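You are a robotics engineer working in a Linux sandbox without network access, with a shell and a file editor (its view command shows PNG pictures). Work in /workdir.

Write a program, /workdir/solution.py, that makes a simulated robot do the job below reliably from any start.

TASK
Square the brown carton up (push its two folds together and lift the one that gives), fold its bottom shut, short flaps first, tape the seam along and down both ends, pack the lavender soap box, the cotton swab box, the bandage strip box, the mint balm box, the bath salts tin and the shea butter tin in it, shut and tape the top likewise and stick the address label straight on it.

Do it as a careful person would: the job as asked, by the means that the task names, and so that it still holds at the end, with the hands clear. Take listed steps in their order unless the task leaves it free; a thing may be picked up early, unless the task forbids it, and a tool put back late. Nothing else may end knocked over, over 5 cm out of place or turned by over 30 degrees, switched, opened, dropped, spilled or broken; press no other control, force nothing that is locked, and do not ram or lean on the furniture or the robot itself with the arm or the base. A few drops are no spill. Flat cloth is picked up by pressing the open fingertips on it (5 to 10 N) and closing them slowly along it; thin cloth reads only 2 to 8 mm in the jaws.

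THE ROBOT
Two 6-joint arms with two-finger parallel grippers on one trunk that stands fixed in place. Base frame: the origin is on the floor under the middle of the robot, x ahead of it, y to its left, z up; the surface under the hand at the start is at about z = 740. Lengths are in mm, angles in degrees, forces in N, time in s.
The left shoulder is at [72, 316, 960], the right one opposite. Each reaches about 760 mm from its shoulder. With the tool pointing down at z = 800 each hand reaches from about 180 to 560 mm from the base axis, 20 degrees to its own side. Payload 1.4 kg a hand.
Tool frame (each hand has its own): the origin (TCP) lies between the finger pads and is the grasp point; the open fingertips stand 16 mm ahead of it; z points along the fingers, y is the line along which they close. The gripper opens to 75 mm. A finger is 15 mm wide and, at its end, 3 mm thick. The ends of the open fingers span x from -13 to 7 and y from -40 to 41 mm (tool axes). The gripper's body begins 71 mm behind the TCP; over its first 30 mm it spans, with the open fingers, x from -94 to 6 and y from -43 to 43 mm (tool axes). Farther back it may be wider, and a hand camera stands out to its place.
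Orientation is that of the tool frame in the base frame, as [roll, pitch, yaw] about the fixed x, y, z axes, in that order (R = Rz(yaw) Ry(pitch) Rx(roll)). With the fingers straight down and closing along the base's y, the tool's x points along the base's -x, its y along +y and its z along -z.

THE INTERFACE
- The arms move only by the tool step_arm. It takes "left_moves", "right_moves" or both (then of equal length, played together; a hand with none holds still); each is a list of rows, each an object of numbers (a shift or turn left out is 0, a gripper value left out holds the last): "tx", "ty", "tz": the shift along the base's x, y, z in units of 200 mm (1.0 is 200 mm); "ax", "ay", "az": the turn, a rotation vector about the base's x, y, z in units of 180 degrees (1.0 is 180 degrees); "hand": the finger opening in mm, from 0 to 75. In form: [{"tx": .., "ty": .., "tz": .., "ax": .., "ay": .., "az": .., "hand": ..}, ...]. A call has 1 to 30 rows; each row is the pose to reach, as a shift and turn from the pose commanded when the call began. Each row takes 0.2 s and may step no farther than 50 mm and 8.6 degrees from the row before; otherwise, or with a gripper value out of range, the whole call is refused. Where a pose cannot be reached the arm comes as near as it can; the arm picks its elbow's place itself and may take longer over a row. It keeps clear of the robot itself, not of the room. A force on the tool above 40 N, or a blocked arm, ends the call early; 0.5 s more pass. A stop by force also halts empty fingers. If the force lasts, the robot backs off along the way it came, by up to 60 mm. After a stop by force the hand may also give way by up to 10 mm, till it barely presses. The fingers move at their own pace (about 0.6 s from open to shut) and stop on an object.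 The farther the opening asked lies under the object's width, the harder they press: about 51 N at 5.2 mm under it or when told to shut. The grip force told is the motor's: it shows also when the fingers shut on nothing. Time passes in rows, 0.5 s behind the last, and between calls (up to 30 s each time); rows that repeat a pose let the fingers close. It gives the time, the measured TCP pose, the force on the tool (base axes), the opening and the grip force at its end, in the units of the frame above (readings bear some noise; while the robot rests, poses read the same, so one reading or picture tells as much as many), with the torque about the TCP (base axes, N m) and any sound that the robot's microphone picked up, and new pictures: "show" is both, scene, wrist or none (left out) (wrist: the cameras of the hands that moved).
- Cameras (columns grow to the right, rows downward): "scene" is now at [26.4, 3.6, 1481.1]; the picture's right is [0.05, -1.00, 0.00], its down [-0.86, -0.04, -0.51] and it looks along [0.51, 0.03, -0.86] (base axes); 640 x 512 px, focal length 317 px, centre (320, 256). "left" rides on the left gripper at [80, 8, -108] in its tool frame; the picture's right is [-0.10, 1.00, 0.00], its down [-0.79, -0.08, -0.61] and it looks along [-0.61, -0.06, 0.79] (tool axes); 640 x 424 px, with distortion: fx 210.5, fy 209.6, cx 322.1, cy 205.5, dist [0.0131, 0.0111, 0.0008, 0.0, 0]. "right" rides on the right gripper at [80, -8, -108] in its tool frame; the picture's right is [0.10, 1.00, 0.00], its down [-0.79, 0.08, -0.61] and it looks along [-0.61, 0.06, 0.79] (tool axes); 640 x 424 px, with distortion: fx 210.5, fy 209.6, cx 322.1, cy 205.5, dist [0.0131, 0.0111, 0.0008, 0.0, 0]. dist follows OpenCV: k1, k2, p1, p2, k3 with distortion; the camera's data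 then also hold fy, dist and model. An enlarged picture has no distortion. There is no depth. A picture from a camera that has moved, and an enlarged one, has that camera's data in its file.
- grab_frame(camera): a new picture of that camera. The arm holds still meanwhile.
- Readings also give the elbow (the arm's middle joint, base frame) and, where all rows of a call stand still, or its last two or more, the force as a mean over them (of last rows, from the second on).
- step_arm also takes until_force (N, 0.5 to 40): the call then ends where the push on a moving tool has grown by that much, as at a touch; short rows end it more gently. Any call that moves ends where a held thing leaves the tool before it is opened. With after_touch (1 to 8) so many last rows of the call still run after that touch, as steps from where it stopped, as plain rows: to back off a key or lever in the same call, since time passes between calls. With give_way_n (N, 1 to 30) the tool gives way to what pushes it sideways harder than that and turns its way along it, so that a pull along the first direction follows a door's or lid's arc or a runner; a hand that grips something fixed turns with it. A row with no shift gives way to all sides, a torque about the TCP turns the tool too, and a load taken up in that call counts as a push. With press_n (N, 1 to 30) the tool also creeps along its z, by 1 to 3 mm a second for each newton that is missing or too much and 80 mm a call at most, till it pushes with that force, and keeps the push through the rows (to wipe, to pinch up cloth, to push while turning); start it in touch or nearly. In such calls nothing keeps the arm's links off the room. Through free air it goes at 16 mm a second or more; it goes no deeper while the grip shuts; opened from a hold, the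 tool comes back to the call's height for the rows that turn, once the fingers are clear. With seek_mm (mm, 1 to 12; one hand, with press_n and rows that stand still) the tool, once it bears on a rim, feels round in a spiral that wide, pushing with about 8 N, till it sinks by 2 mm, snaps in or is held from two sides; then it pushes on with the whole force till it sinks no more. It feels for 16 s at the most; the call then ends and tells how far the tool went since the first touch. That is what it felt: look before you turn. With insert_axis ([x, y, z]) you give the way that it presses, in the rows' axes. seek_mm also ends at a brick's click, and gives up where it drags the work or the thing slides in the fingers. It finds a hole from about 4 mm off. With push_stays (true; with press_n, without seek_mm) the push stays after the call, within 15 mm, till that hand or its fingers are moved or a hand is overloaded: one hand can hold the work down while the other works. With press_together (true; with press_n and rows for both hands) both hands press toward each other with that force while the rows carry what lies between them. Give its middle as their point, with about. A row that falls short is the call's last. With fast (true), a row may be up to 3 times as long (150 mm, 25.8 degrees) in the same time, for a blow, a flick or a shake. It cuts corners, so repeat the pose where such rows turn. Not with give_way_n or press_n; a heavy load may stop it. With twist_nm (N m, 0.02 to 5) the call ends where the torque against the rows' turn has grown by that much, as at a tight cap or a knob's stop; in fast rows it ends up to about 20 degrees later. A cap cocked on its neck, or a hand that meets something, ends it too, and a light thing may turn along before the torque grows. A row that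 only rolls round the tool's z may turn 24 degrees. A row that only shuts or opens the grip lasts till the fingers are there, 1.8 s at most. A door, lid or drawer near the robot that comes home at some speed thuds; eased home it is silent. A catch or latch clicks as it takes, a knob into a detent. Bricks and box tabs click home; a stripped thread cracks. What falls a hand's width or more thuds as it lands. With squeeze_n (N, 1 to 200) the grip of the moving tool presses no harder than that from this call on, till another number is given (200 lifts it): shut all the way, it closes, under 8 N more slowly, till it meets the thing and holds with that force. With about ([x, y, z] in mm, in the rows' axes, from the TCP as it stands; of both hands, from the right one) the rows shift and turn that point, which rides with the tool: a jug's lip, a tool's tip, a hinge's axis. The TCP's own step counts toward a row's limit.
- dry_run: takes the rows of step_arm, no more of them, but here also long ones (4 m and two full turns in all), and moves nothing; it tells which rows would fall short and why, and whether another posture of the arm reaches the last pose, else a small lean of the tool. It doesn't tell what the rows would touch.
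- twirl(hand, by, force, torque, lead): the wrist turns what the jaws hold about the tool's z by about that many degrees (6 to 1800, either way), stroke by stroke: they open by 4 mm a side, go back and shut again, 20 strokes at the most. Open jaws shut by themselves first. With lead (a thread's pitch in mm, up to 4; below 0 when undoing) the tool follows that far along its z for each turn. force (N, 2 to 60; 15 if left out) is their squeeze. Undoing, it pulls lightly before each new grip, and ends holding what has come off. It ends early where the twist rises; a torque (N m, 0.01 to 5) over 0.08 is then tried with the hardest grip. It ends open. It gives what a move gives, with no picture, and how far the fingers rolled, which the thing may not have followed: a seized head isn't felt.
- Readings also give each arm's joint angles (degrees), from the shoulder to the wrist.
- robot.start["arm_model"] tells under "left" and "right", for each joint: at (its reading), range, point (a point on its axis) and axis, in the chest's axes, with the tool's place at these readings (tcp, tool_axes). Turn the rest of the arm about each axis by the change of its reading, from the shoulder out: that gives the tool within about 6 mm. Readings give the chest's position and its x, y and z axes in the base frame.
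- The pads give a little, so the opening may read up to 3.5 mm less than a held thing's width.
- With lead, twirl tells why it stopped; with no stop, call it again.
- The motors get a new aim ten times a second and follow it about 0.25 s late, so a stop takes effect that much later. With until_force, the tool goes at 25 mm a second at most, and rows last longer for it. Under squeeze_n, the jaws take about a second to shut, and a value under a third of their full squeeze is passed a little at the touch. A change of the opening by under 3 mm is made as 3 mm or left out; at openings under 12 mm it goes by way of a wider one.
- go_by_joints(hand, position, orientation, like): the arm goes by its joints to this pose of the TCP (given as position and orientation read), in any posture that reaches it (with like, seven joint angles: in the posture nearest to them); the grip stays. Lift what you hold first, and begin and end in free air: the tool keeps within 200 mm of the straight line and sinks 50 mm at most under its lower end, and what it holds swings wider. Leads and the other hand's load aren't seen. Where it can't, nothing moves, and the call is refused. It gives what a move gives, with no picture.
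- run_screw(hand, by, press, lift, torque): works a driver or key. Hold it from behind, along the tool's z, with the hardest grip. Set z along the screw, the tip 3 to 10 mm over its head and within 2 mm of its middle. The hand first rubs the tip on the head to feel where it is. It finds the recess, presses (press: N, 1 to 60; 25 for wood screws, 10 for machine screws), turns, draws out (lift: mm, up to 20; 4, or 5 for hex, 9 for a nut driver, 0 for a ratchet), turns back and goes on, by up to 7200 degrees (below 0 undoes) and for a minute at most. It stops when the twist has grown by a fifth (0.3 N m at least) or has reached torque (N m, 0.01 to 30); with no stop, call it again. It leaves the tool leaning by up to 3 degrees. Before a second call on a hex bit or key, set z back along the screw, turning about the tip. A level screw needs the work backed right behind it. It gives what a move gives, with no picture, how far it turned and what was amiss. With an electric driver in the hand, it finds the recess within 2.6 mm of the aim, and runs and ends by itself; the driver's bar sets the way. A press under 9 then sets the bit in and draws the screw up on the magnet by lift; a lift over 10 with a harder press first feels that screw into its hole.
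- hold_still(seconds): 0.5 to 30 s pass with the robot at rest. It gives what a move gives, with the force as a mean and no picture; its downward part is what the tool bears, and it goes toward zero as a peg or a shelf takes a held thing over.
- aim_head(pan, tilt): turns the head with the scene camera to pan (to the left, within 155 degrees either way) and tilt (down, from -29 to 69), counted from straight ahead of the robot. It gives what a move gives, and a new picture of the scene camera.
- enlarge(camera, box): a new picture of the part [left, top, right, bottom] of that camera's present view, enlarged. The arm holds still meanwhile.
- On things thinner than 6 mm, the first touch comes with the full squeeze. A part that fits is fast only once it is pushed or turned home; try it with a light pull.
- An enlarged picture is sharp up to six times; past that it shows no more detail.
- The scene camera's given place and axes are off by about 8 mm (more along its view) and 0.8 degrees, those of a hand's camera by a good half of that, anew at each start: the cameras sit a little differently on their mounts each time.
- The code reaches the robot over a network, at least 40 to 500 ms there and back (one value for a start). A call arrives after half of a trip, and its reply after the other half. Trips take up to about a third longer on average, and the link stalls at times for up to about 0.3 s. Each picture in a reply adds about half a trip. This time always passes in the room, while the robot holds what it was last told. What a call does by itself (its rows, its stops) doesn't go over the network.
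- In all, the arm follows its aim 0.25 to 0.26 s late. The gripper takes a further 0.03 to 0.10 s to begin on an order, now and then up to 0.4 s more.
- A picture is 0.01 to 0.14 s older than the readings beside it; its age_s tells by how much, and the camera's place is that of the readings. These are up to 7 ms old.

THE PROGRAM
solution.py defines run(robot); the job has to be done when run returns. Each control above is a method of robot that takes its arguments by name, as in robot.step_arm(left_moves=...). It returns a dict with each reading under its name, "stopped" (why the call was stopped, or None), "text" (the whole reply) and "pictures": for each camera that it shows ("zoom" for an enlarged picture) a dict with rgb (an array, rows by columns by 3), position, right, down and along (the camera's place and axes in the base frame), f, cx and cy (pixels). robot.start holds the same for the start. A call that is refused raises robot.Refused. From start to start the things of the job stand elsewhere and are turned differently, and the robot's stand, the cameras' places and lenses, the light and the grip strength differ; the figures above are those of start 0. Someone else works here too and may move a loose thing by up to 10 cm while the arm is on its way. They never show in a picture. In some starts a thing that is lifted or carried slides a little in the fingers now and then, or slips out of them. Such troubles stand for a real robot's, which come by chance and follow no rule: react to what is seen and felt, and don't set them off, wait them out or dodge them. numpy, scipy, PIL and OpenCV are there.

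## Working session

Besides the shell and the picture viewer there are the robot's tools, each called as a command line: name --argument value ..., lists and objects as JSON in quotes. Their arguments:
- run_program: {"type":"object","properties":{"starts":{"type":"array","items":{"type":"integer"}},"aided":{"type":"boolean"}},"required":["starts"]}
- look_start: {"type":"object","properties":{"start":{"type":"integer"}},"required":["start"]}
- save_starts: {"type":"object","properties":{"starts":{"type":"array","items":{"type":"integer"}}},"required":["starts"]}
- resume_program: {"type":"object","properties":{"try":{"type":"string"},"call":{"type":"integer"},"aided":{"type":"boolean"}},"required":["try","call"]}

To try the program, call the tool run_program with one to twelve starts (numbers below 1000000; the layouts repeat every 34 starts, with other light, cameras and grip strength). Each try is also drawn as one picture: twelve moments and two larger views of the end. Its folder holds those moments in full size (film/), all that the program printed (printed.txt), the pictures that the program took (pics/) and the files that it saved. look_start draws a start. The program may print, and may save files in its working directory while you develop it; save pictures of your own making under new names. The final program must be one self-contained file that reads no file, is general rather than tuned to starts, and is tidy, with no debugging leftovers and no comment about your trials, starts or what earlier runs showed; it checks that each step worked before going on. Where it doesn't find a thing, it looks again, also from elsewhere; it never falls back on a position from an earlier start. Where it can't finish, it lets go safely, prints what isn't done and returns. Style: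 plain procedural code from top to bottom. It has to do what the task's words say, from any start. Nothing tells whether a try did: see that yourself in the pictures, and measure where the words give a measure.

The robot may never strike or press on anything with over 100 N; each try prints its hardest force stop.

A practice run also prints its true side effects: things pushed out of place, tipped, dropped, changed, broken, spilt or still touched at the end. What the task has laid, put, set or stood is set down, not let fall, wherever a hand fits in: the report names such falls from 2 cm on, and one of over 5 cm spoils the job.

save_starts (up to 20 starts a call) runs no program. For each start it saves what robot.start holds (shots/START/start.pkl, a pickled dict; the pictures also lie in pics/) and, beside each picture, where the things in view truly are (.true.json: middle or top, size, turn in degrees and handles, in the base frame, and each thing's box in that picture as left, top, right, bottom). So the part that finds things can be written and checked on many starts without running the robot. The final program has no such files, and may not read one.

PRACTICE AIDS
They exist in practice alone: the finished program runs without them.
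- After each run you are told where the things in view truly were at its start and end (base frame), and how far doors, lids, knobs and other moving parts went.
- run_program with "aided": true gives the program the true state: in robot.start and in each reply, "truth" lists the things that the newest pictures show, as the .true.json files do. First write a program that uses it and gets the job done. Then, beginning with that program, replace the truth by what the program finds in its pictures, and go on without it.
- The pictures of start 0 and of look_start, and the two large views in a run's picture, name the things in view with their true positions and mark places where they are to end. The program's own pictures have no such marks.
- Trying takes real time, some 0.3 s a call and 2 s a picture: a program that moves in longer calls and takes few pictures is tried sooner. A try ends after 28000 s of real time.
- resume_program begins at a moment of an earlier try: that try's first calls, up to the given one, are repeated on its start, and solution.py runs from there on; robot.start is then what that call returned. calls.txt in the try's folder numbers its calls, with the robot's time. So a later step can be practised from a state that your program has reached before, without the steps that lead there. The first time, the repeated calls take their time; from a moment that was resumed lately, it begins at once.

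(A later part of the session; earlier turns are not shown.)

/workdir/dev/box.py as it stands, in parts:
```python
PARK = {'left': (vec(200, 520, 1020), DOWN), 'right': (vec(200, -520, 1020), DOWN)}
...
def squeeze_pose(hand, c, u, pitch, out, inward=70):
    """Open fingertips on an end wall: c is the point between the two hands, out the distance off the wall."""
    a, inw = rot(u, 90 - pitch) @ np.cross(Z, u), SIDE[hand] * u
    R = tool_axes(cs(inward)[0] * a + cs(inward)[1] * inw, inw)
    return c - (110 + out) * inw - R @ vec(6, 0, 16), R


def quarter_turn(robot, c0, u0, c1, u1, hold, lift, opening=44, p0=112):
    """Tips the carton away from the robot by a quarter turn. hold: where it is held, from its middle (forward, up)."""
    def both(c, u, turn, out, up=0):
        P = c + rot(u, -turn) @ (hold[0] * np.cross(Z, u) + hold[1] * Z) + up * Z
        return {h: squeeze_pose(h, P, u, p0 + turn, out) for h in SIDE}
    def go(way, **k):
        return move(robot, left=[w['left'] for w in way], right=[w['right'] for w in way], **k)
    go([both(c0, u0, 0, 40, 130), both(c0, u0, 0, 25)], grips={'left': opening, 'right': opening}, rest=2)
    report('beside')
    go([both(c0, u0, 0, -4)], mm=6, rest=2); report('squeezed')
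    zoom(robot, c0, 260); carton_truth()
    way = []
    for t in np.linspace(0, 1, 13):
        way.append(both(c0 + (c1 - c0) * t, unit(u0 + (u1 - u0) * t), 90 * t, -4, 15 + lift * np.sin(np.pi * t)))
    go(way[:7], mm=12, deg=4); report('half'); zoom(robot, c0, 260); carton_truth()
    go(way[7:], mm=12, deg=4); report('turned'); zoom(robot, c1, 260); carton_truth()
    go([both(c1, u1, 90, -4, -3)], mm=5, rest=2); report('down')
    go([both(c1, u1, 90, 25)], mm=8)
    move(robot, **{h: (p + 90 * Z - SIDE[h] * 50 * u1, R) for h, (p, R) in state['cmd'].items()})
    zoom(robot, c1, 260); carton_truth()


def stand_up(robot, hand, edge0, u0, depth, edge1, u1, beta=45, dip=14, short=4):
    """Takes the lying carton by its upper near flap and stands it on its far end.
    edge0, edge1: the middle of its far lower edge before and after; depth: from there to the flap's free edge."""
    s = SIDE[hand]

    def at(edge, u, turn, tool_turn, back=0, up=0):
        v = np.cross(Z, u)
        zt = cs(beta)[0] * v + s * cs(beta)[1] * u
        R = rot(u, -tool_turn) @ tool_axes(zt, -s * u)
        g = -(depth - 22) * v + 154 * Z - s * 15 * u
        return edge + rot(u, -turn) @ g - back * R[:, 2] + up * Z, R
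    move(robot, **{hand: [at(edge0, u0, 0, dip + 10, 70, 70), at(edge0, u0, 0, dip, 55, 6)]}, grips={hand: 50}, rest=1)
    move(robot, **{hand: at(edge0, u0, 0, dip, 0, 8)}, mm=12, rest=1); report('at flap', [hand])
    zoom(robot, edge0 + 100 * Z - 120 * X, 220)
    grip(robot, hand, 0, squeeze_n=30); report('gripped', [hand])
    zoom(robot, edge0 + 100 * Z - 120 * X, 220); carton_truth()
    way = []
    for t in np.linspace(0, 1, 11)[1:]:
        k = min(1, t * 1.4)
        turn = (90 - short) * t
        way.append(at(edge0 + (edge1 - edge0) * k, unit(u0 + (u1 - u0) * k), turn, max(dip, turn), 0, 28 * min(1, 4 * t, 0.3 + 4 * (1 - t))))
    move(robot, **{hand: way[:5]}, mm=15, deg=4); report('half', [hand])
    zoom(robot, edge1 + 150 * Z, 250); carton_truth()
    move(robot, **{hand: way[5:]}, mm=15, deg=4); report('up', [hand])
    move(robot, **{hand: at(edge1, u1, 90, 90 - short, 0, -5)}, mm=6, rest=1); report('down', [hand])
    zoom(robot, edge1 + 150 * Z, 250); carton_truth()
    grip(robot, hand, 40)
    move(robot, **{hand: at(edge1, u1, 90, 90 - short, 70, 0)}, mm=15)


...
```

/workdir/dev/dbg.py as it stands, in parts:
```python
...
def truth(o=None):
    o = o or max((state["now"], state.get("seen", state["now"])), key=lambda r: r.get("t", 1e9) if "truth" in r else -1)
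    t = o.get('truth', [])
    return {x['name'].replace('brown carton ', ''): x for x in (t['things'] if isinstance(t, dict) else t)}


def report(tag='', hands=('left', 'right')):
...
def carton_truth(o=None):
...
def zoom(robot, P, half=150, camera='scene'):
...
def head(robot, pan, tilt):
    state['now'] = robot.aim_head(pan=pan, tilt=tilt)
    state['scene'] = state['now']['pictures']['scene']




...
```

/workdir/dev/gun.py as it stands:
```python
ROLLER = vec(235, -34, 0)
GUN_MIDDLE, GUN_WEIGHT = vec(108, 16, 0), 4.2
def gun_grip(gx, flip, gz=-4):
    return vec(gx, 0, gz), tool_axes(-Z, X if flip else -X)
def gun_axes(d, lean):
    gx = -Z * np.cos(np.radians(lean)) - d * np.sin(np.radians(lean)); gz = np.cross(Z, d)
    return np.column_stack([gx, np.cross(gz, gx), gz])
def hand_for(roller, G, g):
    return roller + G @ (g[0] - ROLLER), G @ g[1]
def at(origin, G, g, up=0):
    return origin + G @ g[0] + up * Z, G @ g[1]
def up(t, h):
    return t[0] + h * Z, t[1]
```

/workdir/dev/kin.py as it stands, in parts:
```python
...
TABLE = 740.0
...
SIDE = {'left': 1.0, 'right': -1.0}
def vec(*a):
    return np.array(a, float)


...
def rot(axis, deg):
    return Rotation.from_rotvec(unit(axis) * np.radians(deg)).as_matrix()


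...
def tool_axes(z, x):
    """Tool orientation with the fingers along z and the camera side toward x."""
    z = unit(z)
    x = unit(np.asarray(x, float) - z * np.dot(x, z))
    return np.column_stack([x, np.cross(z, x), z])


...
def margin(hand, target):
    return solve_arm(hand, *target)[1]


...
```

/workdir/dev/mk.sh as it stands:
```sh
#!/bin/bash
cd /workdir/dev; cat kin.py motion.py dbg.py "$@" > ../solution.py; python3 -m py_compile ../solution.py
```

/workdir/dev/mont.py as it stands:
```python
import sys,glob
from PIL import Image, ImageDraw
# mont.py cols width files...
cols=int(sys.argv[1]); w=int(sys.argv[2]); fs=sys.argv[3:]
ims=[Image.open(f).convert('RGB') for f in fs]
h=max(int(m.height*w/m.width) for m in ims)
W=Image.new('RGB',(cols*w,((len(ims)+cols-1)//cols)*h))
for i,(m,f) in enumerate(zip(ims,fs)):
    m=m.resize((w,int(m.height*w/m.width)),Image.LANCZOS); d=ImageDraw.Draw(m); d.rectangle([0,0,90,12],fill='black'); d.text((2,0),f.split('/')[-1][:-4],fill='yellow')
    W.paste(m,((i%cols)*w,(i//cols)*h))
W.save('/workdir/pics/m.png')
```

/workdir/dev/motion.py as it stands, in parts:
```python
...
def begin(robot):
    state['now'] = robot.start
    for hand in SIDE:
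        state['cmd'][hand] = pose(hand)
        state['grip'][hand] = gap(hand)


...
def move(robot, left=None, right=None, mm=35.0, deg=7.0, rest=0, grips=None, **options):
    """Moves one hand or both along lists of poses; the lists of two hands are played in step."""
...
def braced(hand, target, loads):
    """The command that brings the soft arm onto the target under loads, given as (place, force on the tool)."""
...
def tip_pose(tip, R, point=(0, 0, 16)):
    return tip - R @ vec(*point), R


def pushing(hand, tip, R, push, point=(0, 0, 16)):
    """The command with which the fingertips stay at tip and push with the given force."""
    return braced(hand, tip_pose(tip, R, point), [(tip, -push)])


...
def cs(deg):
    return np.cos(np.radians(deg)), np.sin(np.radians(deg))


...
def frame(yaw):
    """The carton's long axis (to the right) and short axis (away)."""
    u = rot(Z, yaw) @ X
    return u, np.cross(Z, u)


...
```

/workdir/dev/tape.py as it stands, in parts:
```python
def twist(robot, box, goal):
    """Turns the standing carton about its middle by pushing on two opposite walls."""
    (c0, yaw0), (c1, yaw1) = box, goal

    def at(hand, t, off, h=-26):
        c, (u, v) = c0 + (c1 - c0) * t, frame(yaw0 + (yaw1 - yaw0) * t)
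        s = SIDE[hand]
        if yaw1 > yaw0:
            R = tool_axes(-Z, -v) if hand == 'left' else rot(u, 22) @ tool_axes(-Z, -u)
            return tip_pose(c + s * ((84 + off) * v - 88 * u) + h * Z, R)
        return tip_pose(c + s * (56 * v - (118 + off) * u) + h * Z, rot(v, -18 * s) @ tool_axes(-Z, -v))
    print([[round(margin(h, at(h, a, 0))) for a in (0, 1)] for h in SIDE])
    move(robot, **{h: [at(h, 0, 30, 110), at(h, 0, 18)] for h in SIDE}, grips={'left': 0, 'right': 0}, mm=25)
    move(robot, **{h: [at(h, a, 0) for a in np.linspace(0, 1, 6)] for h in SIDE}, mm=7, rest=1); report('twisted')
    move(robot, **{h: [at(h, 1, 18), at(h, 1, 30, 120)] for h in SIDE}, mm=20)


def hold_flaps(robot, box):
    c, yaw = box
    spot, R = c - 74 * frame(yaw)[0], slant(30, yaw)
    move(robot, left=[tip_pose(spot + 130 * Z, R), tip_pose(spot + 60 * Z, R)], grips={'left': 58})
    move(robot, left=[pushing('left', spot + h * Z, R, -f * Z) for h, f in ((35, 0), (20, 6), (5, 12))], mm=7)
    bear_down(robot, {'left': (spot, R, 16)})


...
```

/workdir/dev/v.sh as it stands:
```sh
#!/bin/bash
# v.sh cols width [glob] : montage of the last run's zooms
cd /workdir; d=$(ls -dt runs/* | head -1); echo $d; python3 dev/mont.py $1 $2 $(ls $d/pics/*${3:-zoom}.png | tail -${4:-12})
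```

```bash
cd /workdir/dev; python3 - <<'E'
import re
s=open('tape.py').read()
s=s.replace("""        return tip_pose(c + s * (56 * v - (118 + off) * u) + h * Z, rot(v, -18 * s) @ tool_axes(-Z, -v))""",
"""        R = rot(v, -18) @ tool_axes(-Z, -v) if hand == 'left' else tool_axes(-Z, -u)
        return tip_pose(c + s * (56 * v - (119 + off) * u) + h * Z, R)""")
open('tape.py','w').write(s)
s=open('box.py').read()
a=s.index('def quarter_turn'); b=s.index('def stand_up')
s=s[:a]+'''def quarter_turn(robot, box, goal, yaw1):
    """Tips the standing carton away from the robot onto its side; goal: where its middle is to lie."""
    c, yaw = box
    c = vec(*c[:2], TABLE)
    start, end = c - 45 * frame(yaw)[1] + 135 * Z, vec(*goal[:2], TABLE + 124) + 48 * frame(yaw1)[1]
    p0 = np.interp(c[1], [0, 80], [110, 103])

    def both(t, out, lift=0, push=0):
        u = frame(yaw + (yaw1 - yaw) * t)[0]
        P = start + (end - start) * t + lift * Z
        poses = {h: squeeze_pose(h, P, u, p0 + 90 * t, out, 76) for h in SIDE}
        return {h: braced(h, w, [(w[0] + w[1] @ vec(0, 0, 16), -push * SIDE[h] * u)]) for h, w in poses.items()}

    def go(way, **options):
        return move(robot, **{h: [w[h] for w in way] for h in SIDE}, **options)
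    print([[round(margin(h, squeeze_pose(h, start + (end - start) * t, frame(yaw + (yaw1 - yaw) * t)[0], p0 + 90 * t, 4, 76))) for t in (0, .5, 1)] for h in SIDE])
    go([both(0, 50, 130), both(0, 30)], grips={'left': 44, 'right': 44}, rest=1); report('beside'); see('beside', c + 150 * Z, 260)
    go([both(0, 6), both(0, 4, 0, 8)], mm=6, rest=2); report('squeezed'); see('squeezed', c + 150 * Z, 260)
    way = [both(t, 4, 12 + 30 * np.sin(np.pi * t), 8) for t in np.linspace(0, 1, 13)]
    go(way[:7], mm=12, deg=4); report('half'); see('half', c + 150 * Z, 260)
    go(way[7:], mm=12, deg=4); report('turned'); see('turned', c + 150 * Z, 260)
    go([both(1, 4, -3, 8)], mm=5, rest=2); report('down'); see('down', c + 150 * Z, 260)
    go([both(1, 6, -3), both(1, 30)], mm=8)
    go([both(1, 60, 110)])


'''+s[b:]
open('box.py','w').write(s)
E
cat > e19.py <<'E'
ROBOT = []
def see(tag, P, half=200):
    zoom(ROBOT[0], P, half); print(tag, end=''); carton_truth()
def where(z=914):
    c = truth()['brown carton']; u, v = frame(c['yaw']); return vec(*c['centre'][:2], z) + 77 * v, c['yaw']
def run(robot):
    begin(robot); ROBOT.append(robot)
    head(robot, 0, 58)
    c, yaw = where()
    twist(robot, (c, yaw), (vec(440, -40, 914), -98))
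    move(robot, **PARK)
    see('twisted', vec(450, -60, 880), 200); print(where())
    c, yaw = where()
    quarter_turn(robot, (c, yaw), vec(410, -10), -92)
    move(robot, **PARK)
    see('lying', vec(450, -20, 850), 260); print(truth()['brown carton'])
E
./mk.sh box.py gun.py tape.py e19.py
```

```text
(no output)
```

resume_program --try "055_start25" --call 174 --aided true

```text
start 25: the program ran to its end; ended at 390 s after 21 calls; force stops 0; side effects: none; picture: runs/056_start25/film.png
truly, at the start (base frame, mm): brown carton middle [318.0, -38.0, 742.0], turned -85.0 degrees; lavender soap box middle [360.0, 359.0, 763.0], turned 5.0 degrees; brown carton inside top [276.0, -41.0, 818.0], turned -85.0 degrees; cotton swab box middle [470.0, 369.0, 764.0], turned 5.0 degrees; bandage strip box middle [368.0, 275.0, 762.0], turned 5.0 degrees; mint balm box middle [477.0, 285.0, 766.0], turned 5.0 degrees; bath salts tin middle [375.0, 195.0, 773.0], turned 5.0 degrees; shea butter tin middle [485.0, 205.0, 766.0], turned 5.0 degrees; address label middle [430.0, -498.0, 824.0], turned -90.0 degrees; toiletries work board middle [423.0, 275.0, 744.0], turned 5.0 degrees; brown carton front bottom flap middle [232.0, -45.0, 742.0], turned to 0.0 degrees (shut 90.0, open 0.0); brown carton left bottom flap middle [233.0, -10.0, 748.0], turned to 0.0 degrees (shut 90.0, open 0.0); brown carton left wall middle [315.0, -3.0, 748.0], turned to 2.0 degrees (shut 90.0, open 0.0); brown carton back bottom flap middle [244.0, -194.0, 751.0], turned to 0.0 degrees (shut 90.0, open 0.0); brown carton back wall middle [330.0, -187.0, 751.0], turned to 178.0 degrees (shut 90.0, open 0.0); brown carton front top flap middle [404.0, -31.0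, 742.0], turned to 0.0 degrees (shut 90.0, open 0.0)
truly, at the end (base frame, mm): brown carton middle [546.0, 5.0, 895.0], turned -79.0 degrees; lavender soap box middle [360.0, 359.0, 763.0], turned 5.0 degrees; cotton swab box middle [470.0, 369.0, 764.0], turned 5.0 degrees; bandage strip box middle [368.0, 275.0, 762.0], turned 5.0 degrees; mint balm box middle [477.0, 285.0, 766.0], turned 5.0 degrees; bath salts tin middle [375.0, 195.0, 773.0], turned 5.0 degrees; shea butter tin middle [485.0, 206.0, 766.0], turned 6.0 degrees; address label middle [430.0, -498.0, 824.0], turned -90.0 degrees; red tape gun middle [305.0, -416.0, 778.0], turned -87.0 degrees; label feeder middle [456.0, -498.0, 786.0], turned -90.0 degrees; packing work board middle [405.0, -435.0, 744.0], turned -90.0 degrees; toiletries work board middle [423.0, 275.0, 744.0], turned 5.0 degrees
truly, parts that move: brown carton front bottom flap turns from 90 (shut) to 0 (open) degrees: 0 at the start, 0 to 90.3 on the way, 90.2 at the end; brown carton left bottom flap turns from 90 (shut) to 0 (open) degrees: 0 at the start, 0 to 90.2 on the way, 89.9 at the end; brown carton left wall turns from 90 (shut) to 0 (open) degrees: 2 at the start, 2 to 87.5 on the way, 87.4 at the end; brown carton back bottom flap turns from 90 (shut) to 0 (open) degrees: 0 at the start, 0 to 90.3 on the way, 90.3 at the end; brown carton back wall turns from 90 (shut) to 0 (open) degrees: 178 at the start, 92.5 to 178 on the way, 92.5 at the end; brown carton front top flap turns from 90 (shut) to 0 (open) degrees: 0 at the start, 0 to 1.3 on the way, 1 at the end; brown carton left top flap turns from 90 (shut) to 0 (open) degrees: 0 at the start, 0 to 1.3 on the way, 1.2 at the end; brown carton right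 bottom flap turns from 90 (shut) to 0 (open) degrees: 90 at the start, 90 to 90 on the way, 90 at the end
[[38, -19], [3, 1]]
[350.9] twisted | l p[510.  78. 904.] e[-3.  3.  1.] a[0. 1. 0.] F[ 3. -0.  1.] g0 | r p[ 367. -150.  903.] e[-1.  0. -1.] a[ 0. -0.  0.] F[ 2.  1. -0.] g0
twisted   T: c[318.0, -39.0, 864.0] y-70.0 t90  
(array([390.3563318 , -12.66444896, 914.        ]), -70.0)
[[-38, -4, 12], [-11, 12, 12]]
[361.5] beside | l p[ 253.  278. 1010.] e[0. 0. 0.] a[0. 0. 0.] F[1. 1. 2.] g44 | r p[ 335. -310. 1010.] e[0. 0. 0.] a[0. 0. 0.] F[-1.  0. -1.] g44 STOP right hand out of reach, approached as far as the arm can: row 15 (row 15: joint 4 at its end (1 is at the shoulder); short by 1.0 mm and 8.0 degrees)
beside   T: c[318.0, -39.0, 864.0] y-70.0 t90  lw=88 rbf=90 lbf=90 fbf=90 
[371.5] squeezed | l p[308.  95. 876.] e[ 2.  2. -3.] a[0. 1. 1.] F[-5. 11. -2.] g44 | r p[ 393. -150.  875.] e[ 2. -5. -0.] a[-0.  0. -1.] F[ 2. -9.  0.] g44
squeezed   T: c[319.0, -39.0, 864.0] y-70.0 t90  lw=88 lbf=90 rbf=90 ltf=0 rtf=-0 fbf=90 
[375.2] half | l p[382. 107. 912.] e[-0.  1.  1.] a[-0. -1.  0.] F[-3.  7.  2.] g44 | r p[ 425. -147.  911.] e[ 4. -4.  1.] a[ 1. -1. -1.] F[ 5. -8. -1.] g44
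half   T: c[369.0, -25.0, 917.0] y-80.0 t115  lw=88 lbf=90 rbf=90 ltf=0 rtf=-0 fbf=90 
[379.1] turned | l p[464. 114. 886.] e[ 5.  1. 12.] a[-3.  0.  2.] F[-3.  4.  5.] g44 | r p[ 456. -142.  891.] e[ 6. -5. 17.] a[ 5. -1. -3.] F[ 1. -8.  5.] g44
turned   T: c[429.0, -12.0, 926.0] y-89.0 t128  lw=88 lbf=90 ltf=0 rbf=90 rtf=-0 fbf=90 
[381.3] down | l p[465. 115. 876.] e[ 6.  2. 17.] a[-3.  0.  2.] F[-1.  4. 12.] g44 | r p[ 456. -142.  874.] e[ 5. -6. 15.] a[ 5. -1. -2.] F[-1. -4.  6.] g44
down   T: c[429.0, -11.0, 925.0] y-89.0 t127  lw=88 rtf=-0 ltf=1 lbf=90 rbf=90 fbf=90 
lying   T: c[546.0, 5.0, 895.0] y-79.0 t180  
{'name': 'brown carton', 'centre': [546.0, 5.0, 895.0], 'size': [220.0, 96.0, 4.0], 'yaw': -79.0, 'tilt': 180, 'foot_top_z': [894.0, 897.0]}
```

```bash
cd /workdir/dev; ./v.sh 4 400 zoom 8
```

```text
runs/056_start25
```

View /workdir/pics/m.png

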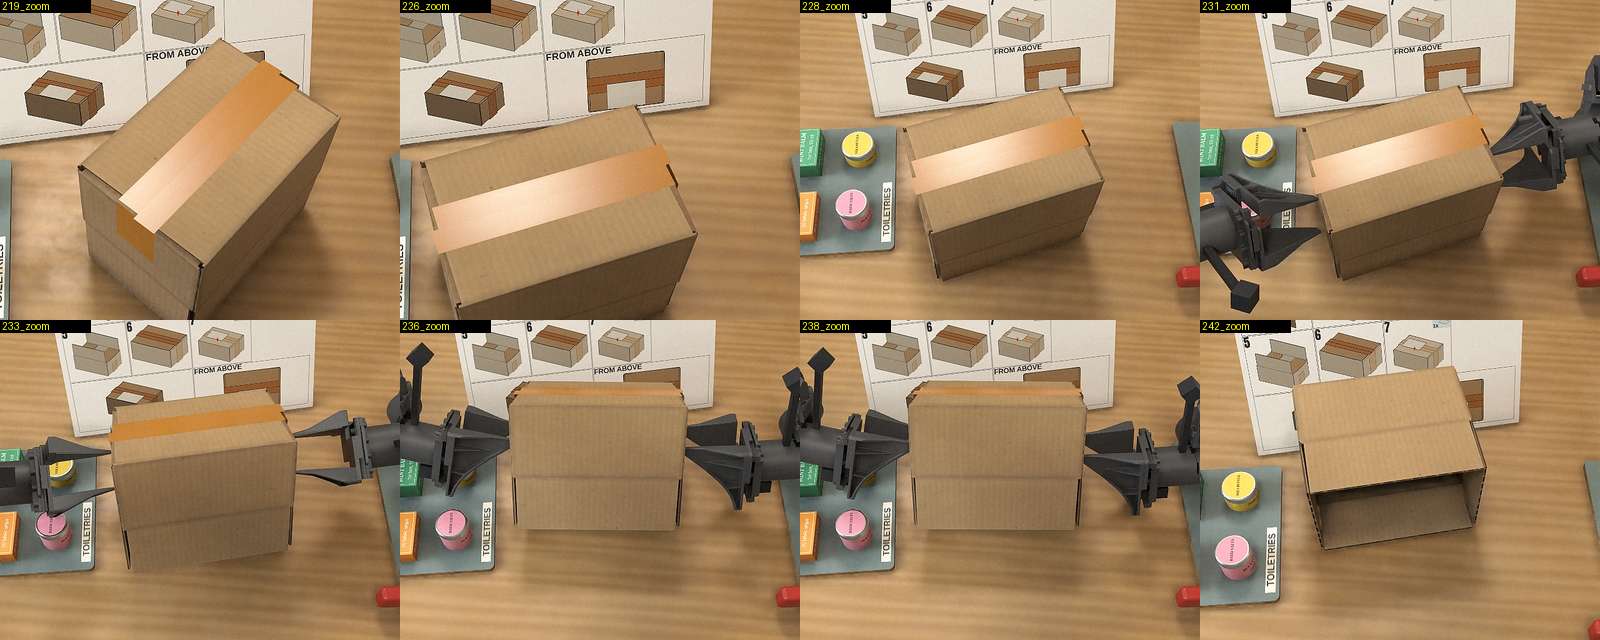

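```bash
cd /workdir/dev; cat > t14.py <<'E'
exec(open('kin.py').read()); exec(open('motion.py').read()); exec(open('box.py').read())
import itertools
def marg(c,yaw,goal,yaw1,a,b,p0,inward,turn=90):
    start=vec(*c,TABLE)+a*frame(yaw)[1]; end=vec(*goal,TABLE)+(b-87)*frame(yaw1)[1]
    m=[]
    for t in np.linspace(0,1,7):
        u=frame(yaw+(yaw1-yaw)*t)[0]; th=90*t
        P=start+(end-start)*t+(b*cs(th)[0]+(79-a)*cs(th)[1]+10)*Z
        m.append([margin(h,squeeze_pose(h,P,u,p0+turn*t,4,inward)) for h in SIDE])
    return np.array(m)
for c,yaw in (((440,-40),-96),((455,-10),-91),((400,0),-90),((460,40),-84)):
    best=[]
    for a,b,p0,inw in itertools.product((-45,-25,0),(105,120,135),(95,100,105,110,115),(70,76,82)):
        m=marg(c,yaw,(410,0),-90,a,b,p0,inw)
        best.append((round(m.min(),1),a,b,p0,inw))
    best.sort(reverse=True); print(c,yaw,best[:6])
    print(marg(c,yaw,(410,0),-90,-45,135,110,76).round(0).T)
def tw(hand,c,yaw,off=0,lean=22):
    u,v=frame(yaw); s=SIDE[hand]
    R = rot(v, -18) @ tool_axes(-Z, -v) if hand == 'left' else rot(u,lean)@tool_axes(-Z, -u)
    return tip_pose(vec(*c,888)-s*(118+off)*u,R)
for c in ((455,-69),(470,-30),(470,25),(400,-30),(470,70)):
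    print(c,[[round(margin(h,tw(h,c,y))) for y in (-30,-40,-66,-96)] for h in SIDE])
E
python3 t14.py
```

```text
(440, -40) -96 [(np.float64(17.4), 0, 135, 115, 70), (np.float64(17.4), 0, 120, 115, 70), (np.float64(17.4), 0, 105, 115, 70), (np.float64(17.3), 0, 135, 110, 70), (np.float64(17.3), 0, 120, 110, 70), (np.float64(17.3), -25, 135, 115, 70)]
[[11. 11. 12. 12. 12. 12. 12.]
 [11. 12. 12. 12. 12. 12. 12.]]
(455, -10) -91 [(np.float64(17.2), 0, 135, 115, 70), (np.float64(17.2), 0, 135, 110, 70), (np.float64(17.2), 0, 135, 105, 70), (np.float64(17.2), 0, 120, 115, 70), (np.float64(17.2), 0, 120, 110, 70), (np.float64(17.2), 0, 120, 105, 70)]
[[12. 12. 12. 12. 12. 12. 12.]
 [11. 11. 12. 12. 12. 12. 12.]]
(400, 0) -90 [(np.float64(17.6), 0, 135, 115, 70), (np.float64(17.6), 0, 135, 110, 70), (np.float64(17.6), 0, 120, 115, 70), (np.float64(17.6), 0, 105, 115, 70), (np.float64(17.6), -25, 135, 115, 70), (np.float64(17.6), -25, 120, 115, 70)]
[[11. 12. 12. 12. 12. 12. 12.]
 [11. 12. 12. 12. 12. 12. 12.]]
(460, 40) -84 [(np.float64(17.2), 0, 135, 115, 70), (np.float64(17.2), 0, 135, 110, 70), (np.float64(17.2), 0, 135, 105, 70), (np.float64(17.2), 0, 120, 115, 70), (np.float64(17.2), 0, 120, 110, 70), (np.float64(17.2), 0, 105, 115, 70)]
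[[12. 12. 12. 12. 12. 12. 12.]
 [11. 11. 11. 12. 12. 12. 12.]]
(455, -69) [[16, 30, 39, 5], [7, 27, 43, 9]]
(470, -30) [[22, 36, 38, 4], [-6, 14, 38, 4]]
(470, 25) [[30, 44, 38, 11], [-15, 5, 32, -4]]
(400, -30) [[14, 30, 45, 25], [35, 42, 36, -1]]
(470, 70) [[37, 49, 37, 11], [-25, -4, 27, -10]]
```

```bash
cd /workdir/dev; python3 - <<'E'
s=open('tape.py').read()
a=s.index('def twist'); b=s.index('def hold_flaps')
s='''def twist(robot, box, goal):
    """Turns the standing carton about its middle between two fingertips that bear on its end walls."""
    (c0, yaw0), (c1, yaw1) = box, goal

    def at(hand, t, off, h=-30, push=0):
        c, (u, v) = c0 + (c1 - c0) * t, frame(yaw0 + (yaw1 - yaw0) * t)
        s = SIDE[hand]
        R = rot(v, -18) @ tool_axes(-Z, -v) if hand == 'left' else rot(u, 28) @ tool_axes(-Z, -u)
        return pushing(hand, c - s * (118 + off) * u + h * Z, R, s * push * u)
    print([[round(margin(h, at(h, a, 0))) for a in (0, 1)] for h in SIDE])
    move(robot, **{h: [at(h, 0, 30, 110), at(h, 0, 22)] for h in SIDE}, grips={'left': 0, 'right': 0}, mm=25)
    move(robot, **{h: [at(h, a, 0, push=4) for a in np.linspace(0, 1, 6)] for h in SIDE}, mm=7, rest=2); report('twisted')
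    move(robot, **{h: at(h, 1, 22) for h in SIDE}, mm=10)
    move(robot, **{h: at(h, 1, 30, 120) for h in SIDE}, mm=25)


'''+s[b:]
open('tape.py','w').write(s)
s=open('box.py').read()
a=s.index('def quarter_turn'); b=s.index('def stand_up')
s=s[:a]+'''def quarter_turn(robot, box, goal, yaw1):
    """Tips the standing carton away from the robot onto its side; goal: where its middle is to lie."""
    c, yaw = box
    start, end = vec(*c[:2], TABLE) - 45 * frame(yaw)[1], vec(*goal[:2], TABLE) + 41 * frame(yaw1)[1]

    def both(t, out, lift=0, push=0):
        u = frame(yaw + (yaw1 - yaw) * t)[0]
        P = start + (end - start) * t + (np.dot(cs(90 * t), (128, 124)) + lift) * Z
        poses = {h: squeeze_pose(h, P, u, 112 + 90 * t, out, 72) for h in SIDE}
        return {h: braced(h, w, [(w[0] + w[1] @ vec(0, 0, 16), -push * SIDE[h] * u)]) for h, w in poses.items()}

    def go(way, **options):
        return move(robot, **{h: [w[h] for w in way] for h in SIDE}, **options)
    go([both(0, 50, 130), both(0, 30)], grips={'left': 44, 'right': 44}, rest=1); report('beside'); see('beside', c, 260)
    go([both(0, 6), both(0, 4, 0, 8)], mm=6, rest=2); report('squeezed'); see('squeezed', c, 260)
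    way = [both(t, 4, 16, 8) for t in np.linspace(0, 1, 13)]
    go(way[:7], mm=12, deg=4); report('half'); see('half', c, 260)
    go(way[7:], mm=12, deg=4); report('turned'); see('turned', c, 260)
    go([both(1, 4, -3, 8)], mm=5, rest=2); report('down'); see('down', c, 260)
    go([both(1, 6, -3), both(1, 30)], mm=8)
    go([both(1, 60, 110)])


'''+s[b:]
open('box.py','w').write(s)
s=open('e19.py').read()
s=s.replace("(vec(440, -40, 914), -98))","(vec(450, -40, 914), -92))")
s+='''    b = truth()['brown carton']; u, v = frame(b['yaw'])
    u1, v1 = frame(-118)
    stand_up(robot, 'left', vec(*b['centre'][:2], TABLE) + 50 * v, u, 174, vec(420, 40, TABLE) - 77 * v1, u1)
    move(robot, **PARK)
    see('open', vec(430, 40, 850), 260); print(truth()['brown carton'])
'''
open('e19.py','w').write(s)
E
./mk.sh box.py gun.py tape.py e19.py
```

```text
(no output)
```

resume_program --try "055_start25" --call 174 --aided true

```text
start 25: the program ran to its end; ended at 413 s after 35 calls; force stops 0; side effects: none; picture: runs/057_start25/film.png
truly, at the start (base frame, mm): brown carton middle [318.0, -38.0, 742.0], turned -85.0 degrees; lavender soap box middle [360.0, 359.0, 763.0], turned 5.0 degrees; brown carton inside top [276.0, -41.0, 818.0], turned -85.0 degrees; cotton swab box middle [470.0, 369.0, 764.0], turned 5.0 degrees; bandage strip box middle [368.0, 275.0, 762.0], turned 5.0 degrees; mint balm box middle [477.0, 285.0, 766.0], turned 5.0 degrees; bath salts tin middle [375.0, 195.0, 773.0], turned 5.0 degrees; shea butter tin middle [485.0, 205.0, 766.0], turned 5.0 degrees; address label middle [430.0, -498.0, 824.0], turned -90.0 degrees; toiletries work board middle [423.0, 275.0, 744.0], turned 5.0 degrees; brown carton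 front bottom flap middle [232.0, -45.0, 742.0], turned to 0.0 degrees (shut 90.0, open 0.0); brown carton left bottom flap middle [233.0, -10.0, 748.0], turned to 0.0 degrees (shut 90.0, open 0.0); brown carton left wall middle [315.0, -3.0, 748.0], turned to 2.0 degrees (shut 90.0, open 0.0); brown carton back bottom flap middle [244.0, -194.0, 751.0], turned to 0.0 degrees (shut 90.0, open 0.0); brown carton back wall middle [330.0, -187.0, 751.0], turned to 178.0 degrees (shut 90.0, open 0.0); brown carton front top flap middle [404.0, -31.0, 742.0], turned to 0.0 degrees (shut 90.0, open 0.0)
truly, at the end (base frame, mm): brown carton middle [478.0, 6.0, 793.0], turned -114.0 degrees; lavender soap box middle [360.0, 359.0, 763.0], turned 5.0 degrees; brown carton inside top [408.0, 39.0, 753.0], turned -114.0 degrees; cotton swab box middle [470.0, 369.0, 764.0], turned 5.0 degrees; bandage strip box middle [368.0, 275.0, 762.0], turned 5.0 degrees; mint balm box middle [477.0, 285.0, 766.0], turned 5.0 degrees; bath salts tin middle [375.0, 195.0, 773.0], turned 5.0 degrees; shea butter tin middle [483.0, 206.0, 766.0], turned 2.0 degrees; address label middle [430.0, -498.0, 824.0], turned -90.0 degrees; red tape gun middle [305.0, -416.0, 778.0], turned -87.0 degrees; label feeder middle [456.0, -498.0, 786.0], turned -90.0 degrees; packing work board middle [405.0, -435.0, 744.0], turned -90.0 degrees; toiletries work board middle [423.0, 275.0, 744.0], turned 5.0 degrees
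truly, parts that move: brown carton front bottom flap turns from 90 (shut) to 0 (open) degrees: 0 at the start, 0 to 90.2 on the way, 90.2 at the end; brown carton left bottom flap turns from 90 (shut) to 0 (open) degrees: 0 at the start, 0 to 90 on the way, 89.9 at the end; brown carton left wall turns from 90 (shut) to 0 (open) degrees: 2 at the start, 2 to 87.7 on the way, 87.7 at the end; brown carton back bottom flap turns from 90 (shut) to 0 (open) degrees: 0 at the start, 0 to 90.3 on the way, 90.3 at the end; brown carton back wall turns from 90 (shut) to 0 (open) degrees: 178 at the start, 92.5 to 178 on the way, 92.5 at the end; brown carton front top flap turns from 90 (shut) to 0 (open) degrees: 0 at the start, -14.2 to 4.3 on the way, 0.9 at the end; brown carton right wall turns from 90 (shut) to 0 (open) degrees: 87.5 at the start, 87.5 to 87.7 on the way, 87.7 at the end; brown carton right bottom flap turns from 90 (shut) to 0 (open) degrees: 90 at the start, 90 to 90 on the way, 90 at the end
] F[-5.  5. -2.] g0 | r p[ 438. -151.  898.] e[-1. -7. -4.] a[-2.  0. -1.] F[ 4. -2. -0.] g0
twisted   T: c[369.0, -32.0, 864.0] y-89.0 t90  
(array([445.98827253, -30.6561647 , 914.        ]), -89.0)
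[363.8] beside | l p[395. 128. 869.] e[-4.  3.  2.] a[-0. -0. -0.] F[-1.  0.  0.] g44 | r p[ 404. -188.  867.] e[-1.  1. -1.] a[ 0.  0. -0.] F[-1.  0. -1.] g44
beside   T: c[369.0, -32.0, 864.0] y-89.0 t90  lw=88 rbf=90 rtf=-0 lbf=90 ltf=0 fbf=90 
[366.4] squeezed | l p[394.  99. 870.] e[-2.  4.  1.] a[-0. -0.  0.] F[0. 7. 2.] g44 | r p[ 401. -160.  869.] e[ 1. -2.  1.] a[ 0.  0. -0.] F[ 0. -6.  3.] g44
squeezed   T: c[370.0, -28.0, 864.0] y-89.0 t90  lw=88 lbf=90 rbf=90 rtf=-0 ltf=0 fbf=90 
[370.2] half | l p[423. 109. 932.] e[-1.  5. -3.] a[ 1. -0.  1.] F[-2.  6. -1.] g44 | r p[ 424. -149.  934.] e[ 2. -2. -1.] a[-0. -1. -0.] F[-3. -6.  0.] g44
half   T: c[429.0, -18.0, 944.0] y-91.0 t175  lw=88 rbf=90 lbf=90 rtf=-0 ltf=0 fbf=90 ftf=1 
[373.6] turned | l p[450. 114. 882.] e[-3.  0.  2.] a[-0.  0.  0.] F[-5. -2.  2.] g44 | r p[ 444. -136.  883.] e[-1.  0.  3.] a[ 0. -0. -0.] F[-2.  2.  1.] g44
turned   T: c[389.0, -11.0, 895.0] y-101.0 t180  lw=88 rbf=90 lbf=90 fbf=90 ltf=-0 bbf=90 
[375.8] down | l p[452. 115. 871.] e[-1.  2.  9.] a[-2.  1.  1.] F[-3. -0.  9.] g44 | r p[ 445. -136.  862.] e[0. 0. 1.] a[ 0.  0. -0.] F[-2.  1.  2.] g44
down   T: c[388.0, -10.0, 895.0] y-101.0 t180  rbf=90 lw=88 lbf=90 fbf=90 bbf=90 ltf=-0 
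lying   T: c[388.0, -10.0, 895.0] y-101.0 t180  
{'name': 'brown carton', 'centre': [388.0, -10.0, 895.0], 'size': [220.0, 96.0, 4.0], 'yaw': -101.0, 'tilt': 180, 'foot_top_z': [894.0, 897.0]}
[392.4] at flap | l p[289.  26. 902.] e[-2.  1. -0.] a[-0.  1.  0.] F[-1.  0.  2.] g50
[395.9] gripped | l p[293.  22. 922.] e[ 3. -2. 20.] a[-2. -4.  0.] F[ 0. -0. -0.] g3
   T: c[389.0, -12.0, 896.0] y-101.0 t180  ftf=-14 ltf=-0 fbf=90 lw=88 rtf=0 btf=1 lbf=90 
[399.3] half | l p[377.  66. 983.] e[-1.  2. -1.] a[0. 1. 1.] F[-4.  0. -2.] g3
   T: c[426.0, 25.0, 898.0] y-110.0 t131  ftf=-1 ltf=-0 lw=88 fbf=90 btf=1 rtf=0 lbf=90 
[402.7] up | l p[486.  22. 913.] e[0. 0. 2.] a[ 0. -1. -0.] F[-7.  2. -3.] g3
[404.6] down | l p[498.  17. 891.] e[2. 0. 4.] a[-0. -1.  0.] F[ 6. -1.  4.] g3
   T: c[482.0, 6.0, 790.0] y-114.0 t85  ftf=4 ltf=-0 lw=88 fbf=90 btf=1 rtf=0 lbf=90 
open   T: c[478.0, 6.0, 793.0] y-114.0 t89  
{'name': 'brown carton', 'centre': [478.0, 6.0, 793.0], 'size': [220.0, 96.0, 4.0], 'yaw': -114.0, 'tilt': 89, 'foot_top_z': [742.0, 845.0]}
```

```bash
cd /workdir/dev; ./v.sh 4 400 zoom 12
```

```text
runs/057_start25
```

View /workdir/pics/m.png

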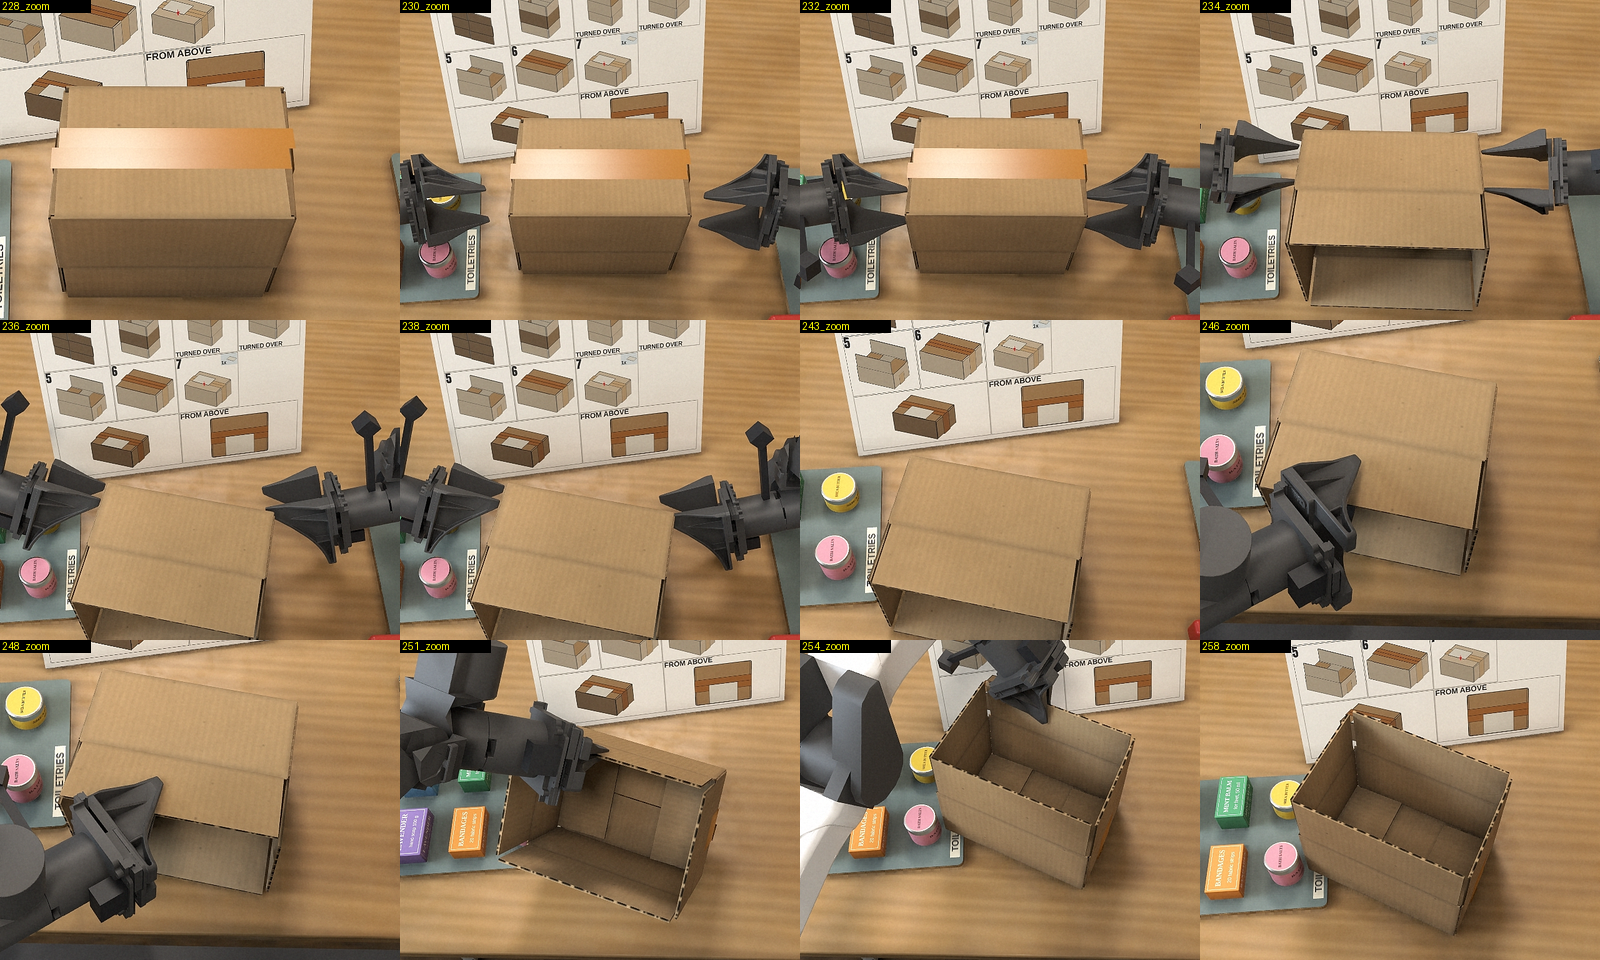

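```bash
cd /workdir/dev; cat lay.py; python3 lay.py; sed -i 's/112 + 90 \* t, out, 72)/110 + 90 * t, out, 77)/' box.py; python3 - <<'E'
s=open('/workdir/dev/e19.py').read()
s=s.replace("vec(420, 40, TABLE)","vec(370, -5, TABLE)")
open('/workdir/dev/e19.py','w').write(s)
E
./mk.sh box.py gun.py tape.py e19.py
```

```text
import json,numpy as np,glob
for s in range(0,34):
    T={}
    for f in glob.glob(f'shots/{s}/pics/*.true.json'):
        d=json.load(open(f)); d=d['things'] if isinstance(d,dict) else d
        for x in d: T[x['name']]=x
    c=T.get('brown carton'); l=T.get('address label')
    it=np.array([v['centre'][:2] for k,v in T.items() if k.endswith(('box','tin'))])
    if c is None: m=None; yaw=None
    else:
        yaw=c['yaw']; a=np.radians(yaw); u=np.array([np.cos(a),np.sin(a)]); m=(np.array(c['centre'][:2])+75*u).round(0)
    print(s,m,yaw,'lab',l and l['centre'][:2],l and l['yaw'],'n',len(it),'x',it[:,0].min(),it[:,0].max(),'y',it[:,1].min(),it[:,1].max())Traceback (most recent call last):
  File "/workdir/dev/lay.py", line 12, in <module>
    print(s,m,yaw,'lab',l and l['centre'][:2],l and l['yaw'],'n',len(it),'x',it[:,0].min(),it[:,0].max(),'y',it[:,1].min(),it[:,1].max())
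                                                                             ~~^^^^^
IndexError: too many indices for array: array is 1-dimensional, but 2 were indexed
```

resume_program --try "055_start25" --call 174 --aided true

```text
start 25: the program ran to its end; ended at 411 s after 35 calls; force stops 0; side effects: none; picture: runs/058_start25/film.png
truly, at the start (base frame, mm): brown carton middle [318.0, -38.0, 742.0], turned -85.0 degrees; lavender soap box middle [360.0, 359.0, 763.0], turned 5.0 degrees; brown carton inside top [276.0, -41.0, 818.0], turned -85.0 degrees; cotton swab box middle [470.0, 369.0, 764.0], turned 5.0 degrees; bandage strip box middle [368.0, 275.0, 762.0], turned 5.0 degrees; mint balm box middle [477.0, 285.0, 766.0], turned 5.0 degrees; bath salts tin middle [375.0, 195.0, 773.0], turned 5.0 degrees; shea butter tin middle [485.0, 205.0, 766.0], turned 5.0 degrees; address label middle [430.0, -498.0, 824.0], turned -90.0 degrees; toiletries work board middle [423.0, 275.0, 744.0], turned 5.0 degrees; brown carton front bottom flap middle [232.0, -45.0, 742.0], turned to 0.0 degrees (shut 90.0, open 0.0); brown carton left bottom flap middle [233.0, -10.0, 748.0], turned to 0.0 degrees (shut 90.0, open 0.0); brown carton left wall middle [315.0, -3.0, 748.0], turned to 2.0 degrees (shut 90.0, open 0.0); brown carton back bottom flap middle [244.0, -194.0, 751.0], turned to 0.0 degrees (shut 90.0, open 0.0); brown carton back wall middle [330.0, -187.0, 751.0], turned to 178.0 degrees (shut 90.0, open 0.0); brown carton front top flap middle [404.0, -31.0, 742.0], turned to 0.0 degrees (shut 90.0, open 0.0)
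truly, at the end (base frame, mm): brown carton middle [428.0, -39.0, 790.0], turned -114.0 degrees; lavender soap box middle [360.0, 359.0, 763.0], turned 5.0 degrees; brown carton inside top [357.0, -8.0, 748.0], turned -114.0 degrees; cotton swab box middle [470.0, 369.0, 764.0], turned 5.0 degrees; bandage strip box middle [368.0, 275.0, 762.0], turned 5.0 degrees; mint balm box middle [478.0, 285.0, 766.0], turned 5.0 degrees; bath salts tin middle [375.0, 195.0, 773.0], turned 5.0 degrees; shea butter tin middle [485.0, 205.0, 766.0], turned 6.0 degrees; address label middle [430.0, -498.0, 824.0], turned -90.0 degrees; red tape gun middle [305.0, -416.0, 778.0], turned -87.0 degrees; label feeder middle [456.0, -498.0, 786.0], turned -90.0 degrees; packing work board middle [405.0, -435.0, 744.0], turned -90.0 degrees; toiletries work board middle [423.0, 275.0, 744.0], turned 5.0 degrees; brown carton right top flap middle [312.0, -114.0, 872.0], turned to 0.0 degrees (shut 90.0, open 0.0)
truly, parts that move: brown carton front bottom flap turns from 90 (shut) to 0 (open) degrees: 0 at the start, 0 to 90.2 on the way, 90.2 at the end; brown carton left bottom flap turns from 90 (shut) to 0 (open) degrees: 0 at the start, 0 to 90 on the way, 89.9 at the end; brown carton left wall turns from 90 (shut) to 0 (open) degrees: 2 at the start, 2 to 87.5 on the way, 87.5 at the end; brown carton back bottom flap turns from 90 (shut) to 0 (open) degrees: 0 at the start, 0 to 90.3 on the way, 90.3 at the end; brown carton back wall turns from 90 (shut) to 0 (open) degrees: 178 at the start, 92.5 to 178 on the way, 92.5 at the end; brown carton front top flap turns from 90 (shut) to 0 (open) degrees: 0 at the start, -12.6 to 1.2 on the way, -1.4 at the end; brown carton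 right wall turns from 90 (shut) to 0 (open) degrees: 87.5 at the start, 87.5 to 87.5 on the way, 87.5 at the end; brown carton right bottom flap turns from 90 (shut) to 0 (open) degrees: 90 at the start, 90 to 90 on the way, 90 at the end
  5. -2.] g0 | r p[ 438. -151.  898.] e[-1. -7. -4.] a[-2.  0. -1.] F[ 4. -2. -0.] g0
twisted   T: c[369.0, -32.0, 864.0] y-89.0 t90  
(array([445.98827253, -30.6561647 , 914.        ]), -89.0)
[363.8] beside | l p[396. 128. 868.] e[-4.  2.  1.] a[-0. -0. -0.] F[-1.  1.  2.] g44 | r p[ 406. -189.  868.] e[-0. -0.  0.] a[ 0. -0.  0.] F[-1. -0.  1.] g44
beside   T: c[369.0, -32.0, 864.0] y-89.0 t90  lw=88 rbf=90 rtf=-0 lbf=90 ltf=0 fbf=90 
[366.4] squeezed | l p[395.  99. 868.] e[-3.  4.  1.] a[-0. -0. -0.] F[-1.  7.  1.] g44 | r p[ 403. -160.  869.] e[ 0. -2.  2.] a[ 1. -0.  0.] F[ 0. -5.  3.] g44
squeezed   T: c[370.0, -28.0, 864.0] y-89.0 t90  lw=88 lbf=90 rbf=90 rtf=-0 ltf=0 fbf=90 
[370.2] half | l p[423. 108. 930.] e[-3.  4. -2.] a[ 0. -0.  1.] F[-3.  5. -0.] g44 | r p[ 425. -150.  934.] e[ 2. -3.  3.] a[ 1. -0. -0.] F[-2. -4.  1.] g44
half   T: c[403.0, -17.0, 956.0] y-91.0 t140  lw=88 rbf=90 lbf=90 rtf=-0 ltf=0 fbf=90 
[373.6] turned | l p[449. 117. 879.] e[-2.  4.  1.] a[ 0. -1.  1.] F[-6.  4.  2.] g44 | r p[ 445. -140.  878.] e[ 1. -3. -0.] a[ 0.  0. -1.] F[ 2. -7.  0.] g44
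turned   T: c[451.0, -9.0, 914.0] y-92.0 t176  lw=88 rbf=90 lbf=90 rtf=-0 ltf=0 fbf=90 
[375.8] down | l p[453. 118. 877.] e[ 2.  5. 19.] a[-3.  2.  2.] F[-2.  7. 15.] g43 | r p[ 445. -138.  858.] e[ 2. -2. -0.] a[ 0.  0. -1.] F[-2. -2.  2.] g44
down   T: c[452.0, -10.0, 906.0] y-94.0 t174  lw=88 lbf=90 rbf=90 ltf=0 rtf=-0 fbf=90 
lying   T: c[453.0, -7.0, 895.0] y-94.0 t180  
{'name': 'brown carton', 'centre': [453.0, -7.0, 895.0], 'size': [220.0, 96.0, 4.0], 'yaw': -94.0, 'tilt': 180, 'foot_top_z': [894.0, 897.0]}
[391.6] at flap | l p[349.  16. 905.] e[-3.  1.  3.] a[-1.  0. -0.] F[0. 1. 2.] g50
[394.6] gripped | l p[353.  15. 921.] e[ 0.  0. 19.] a[-2. -4. -0.] F[ 0. -0.  1.] g3
   T: c[454.0, -8.0, 896.0] y-93.0 t180  ftf=-13 ltf=0 fbf=90 lw=88 rtf=-0 btf=0 lbf=90 
[397.8] half | l p[359.  37. 983.] e[-3.  2. -1.] a[-0.  1.  1.] F[-3.  1. -2.] g3
   T: c[412.0, 1.0, 897.0] y-107.0 t132  ftf=-2 ltf=0 lw=88 fbf=90 btf=0 rtf=-0 lbf=90 
[401.1] up | l p[433. -21. 912.] e[-2.  2.  2.] a[ 0. -1.  1.] F[-7.  2. -3.] g3
[403.0] down | l p[441. -29. 894.] e[-4. -1.  6.] a[-1.  1.  1.] F[-5.  3.  2.] g3
   T: c[428.0, -39.0, 791.0] y-114.0 t90  ftf=-2 ltf=0 lw=88 fbf=90 btf=0 rtf=-0 lbf=90 
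open   T: c[428.0, -39.0, 790.0] y-114.0 t90  rtf=0 
{'name': 'brown carton', 'centre': [428.0, -39.0, 790.0], 'size': [220.0, 96.0, 4.0], 'yaw': -114.0, 'tilt': 90, 'foot_top_z': [742.0, 838.0]}
```

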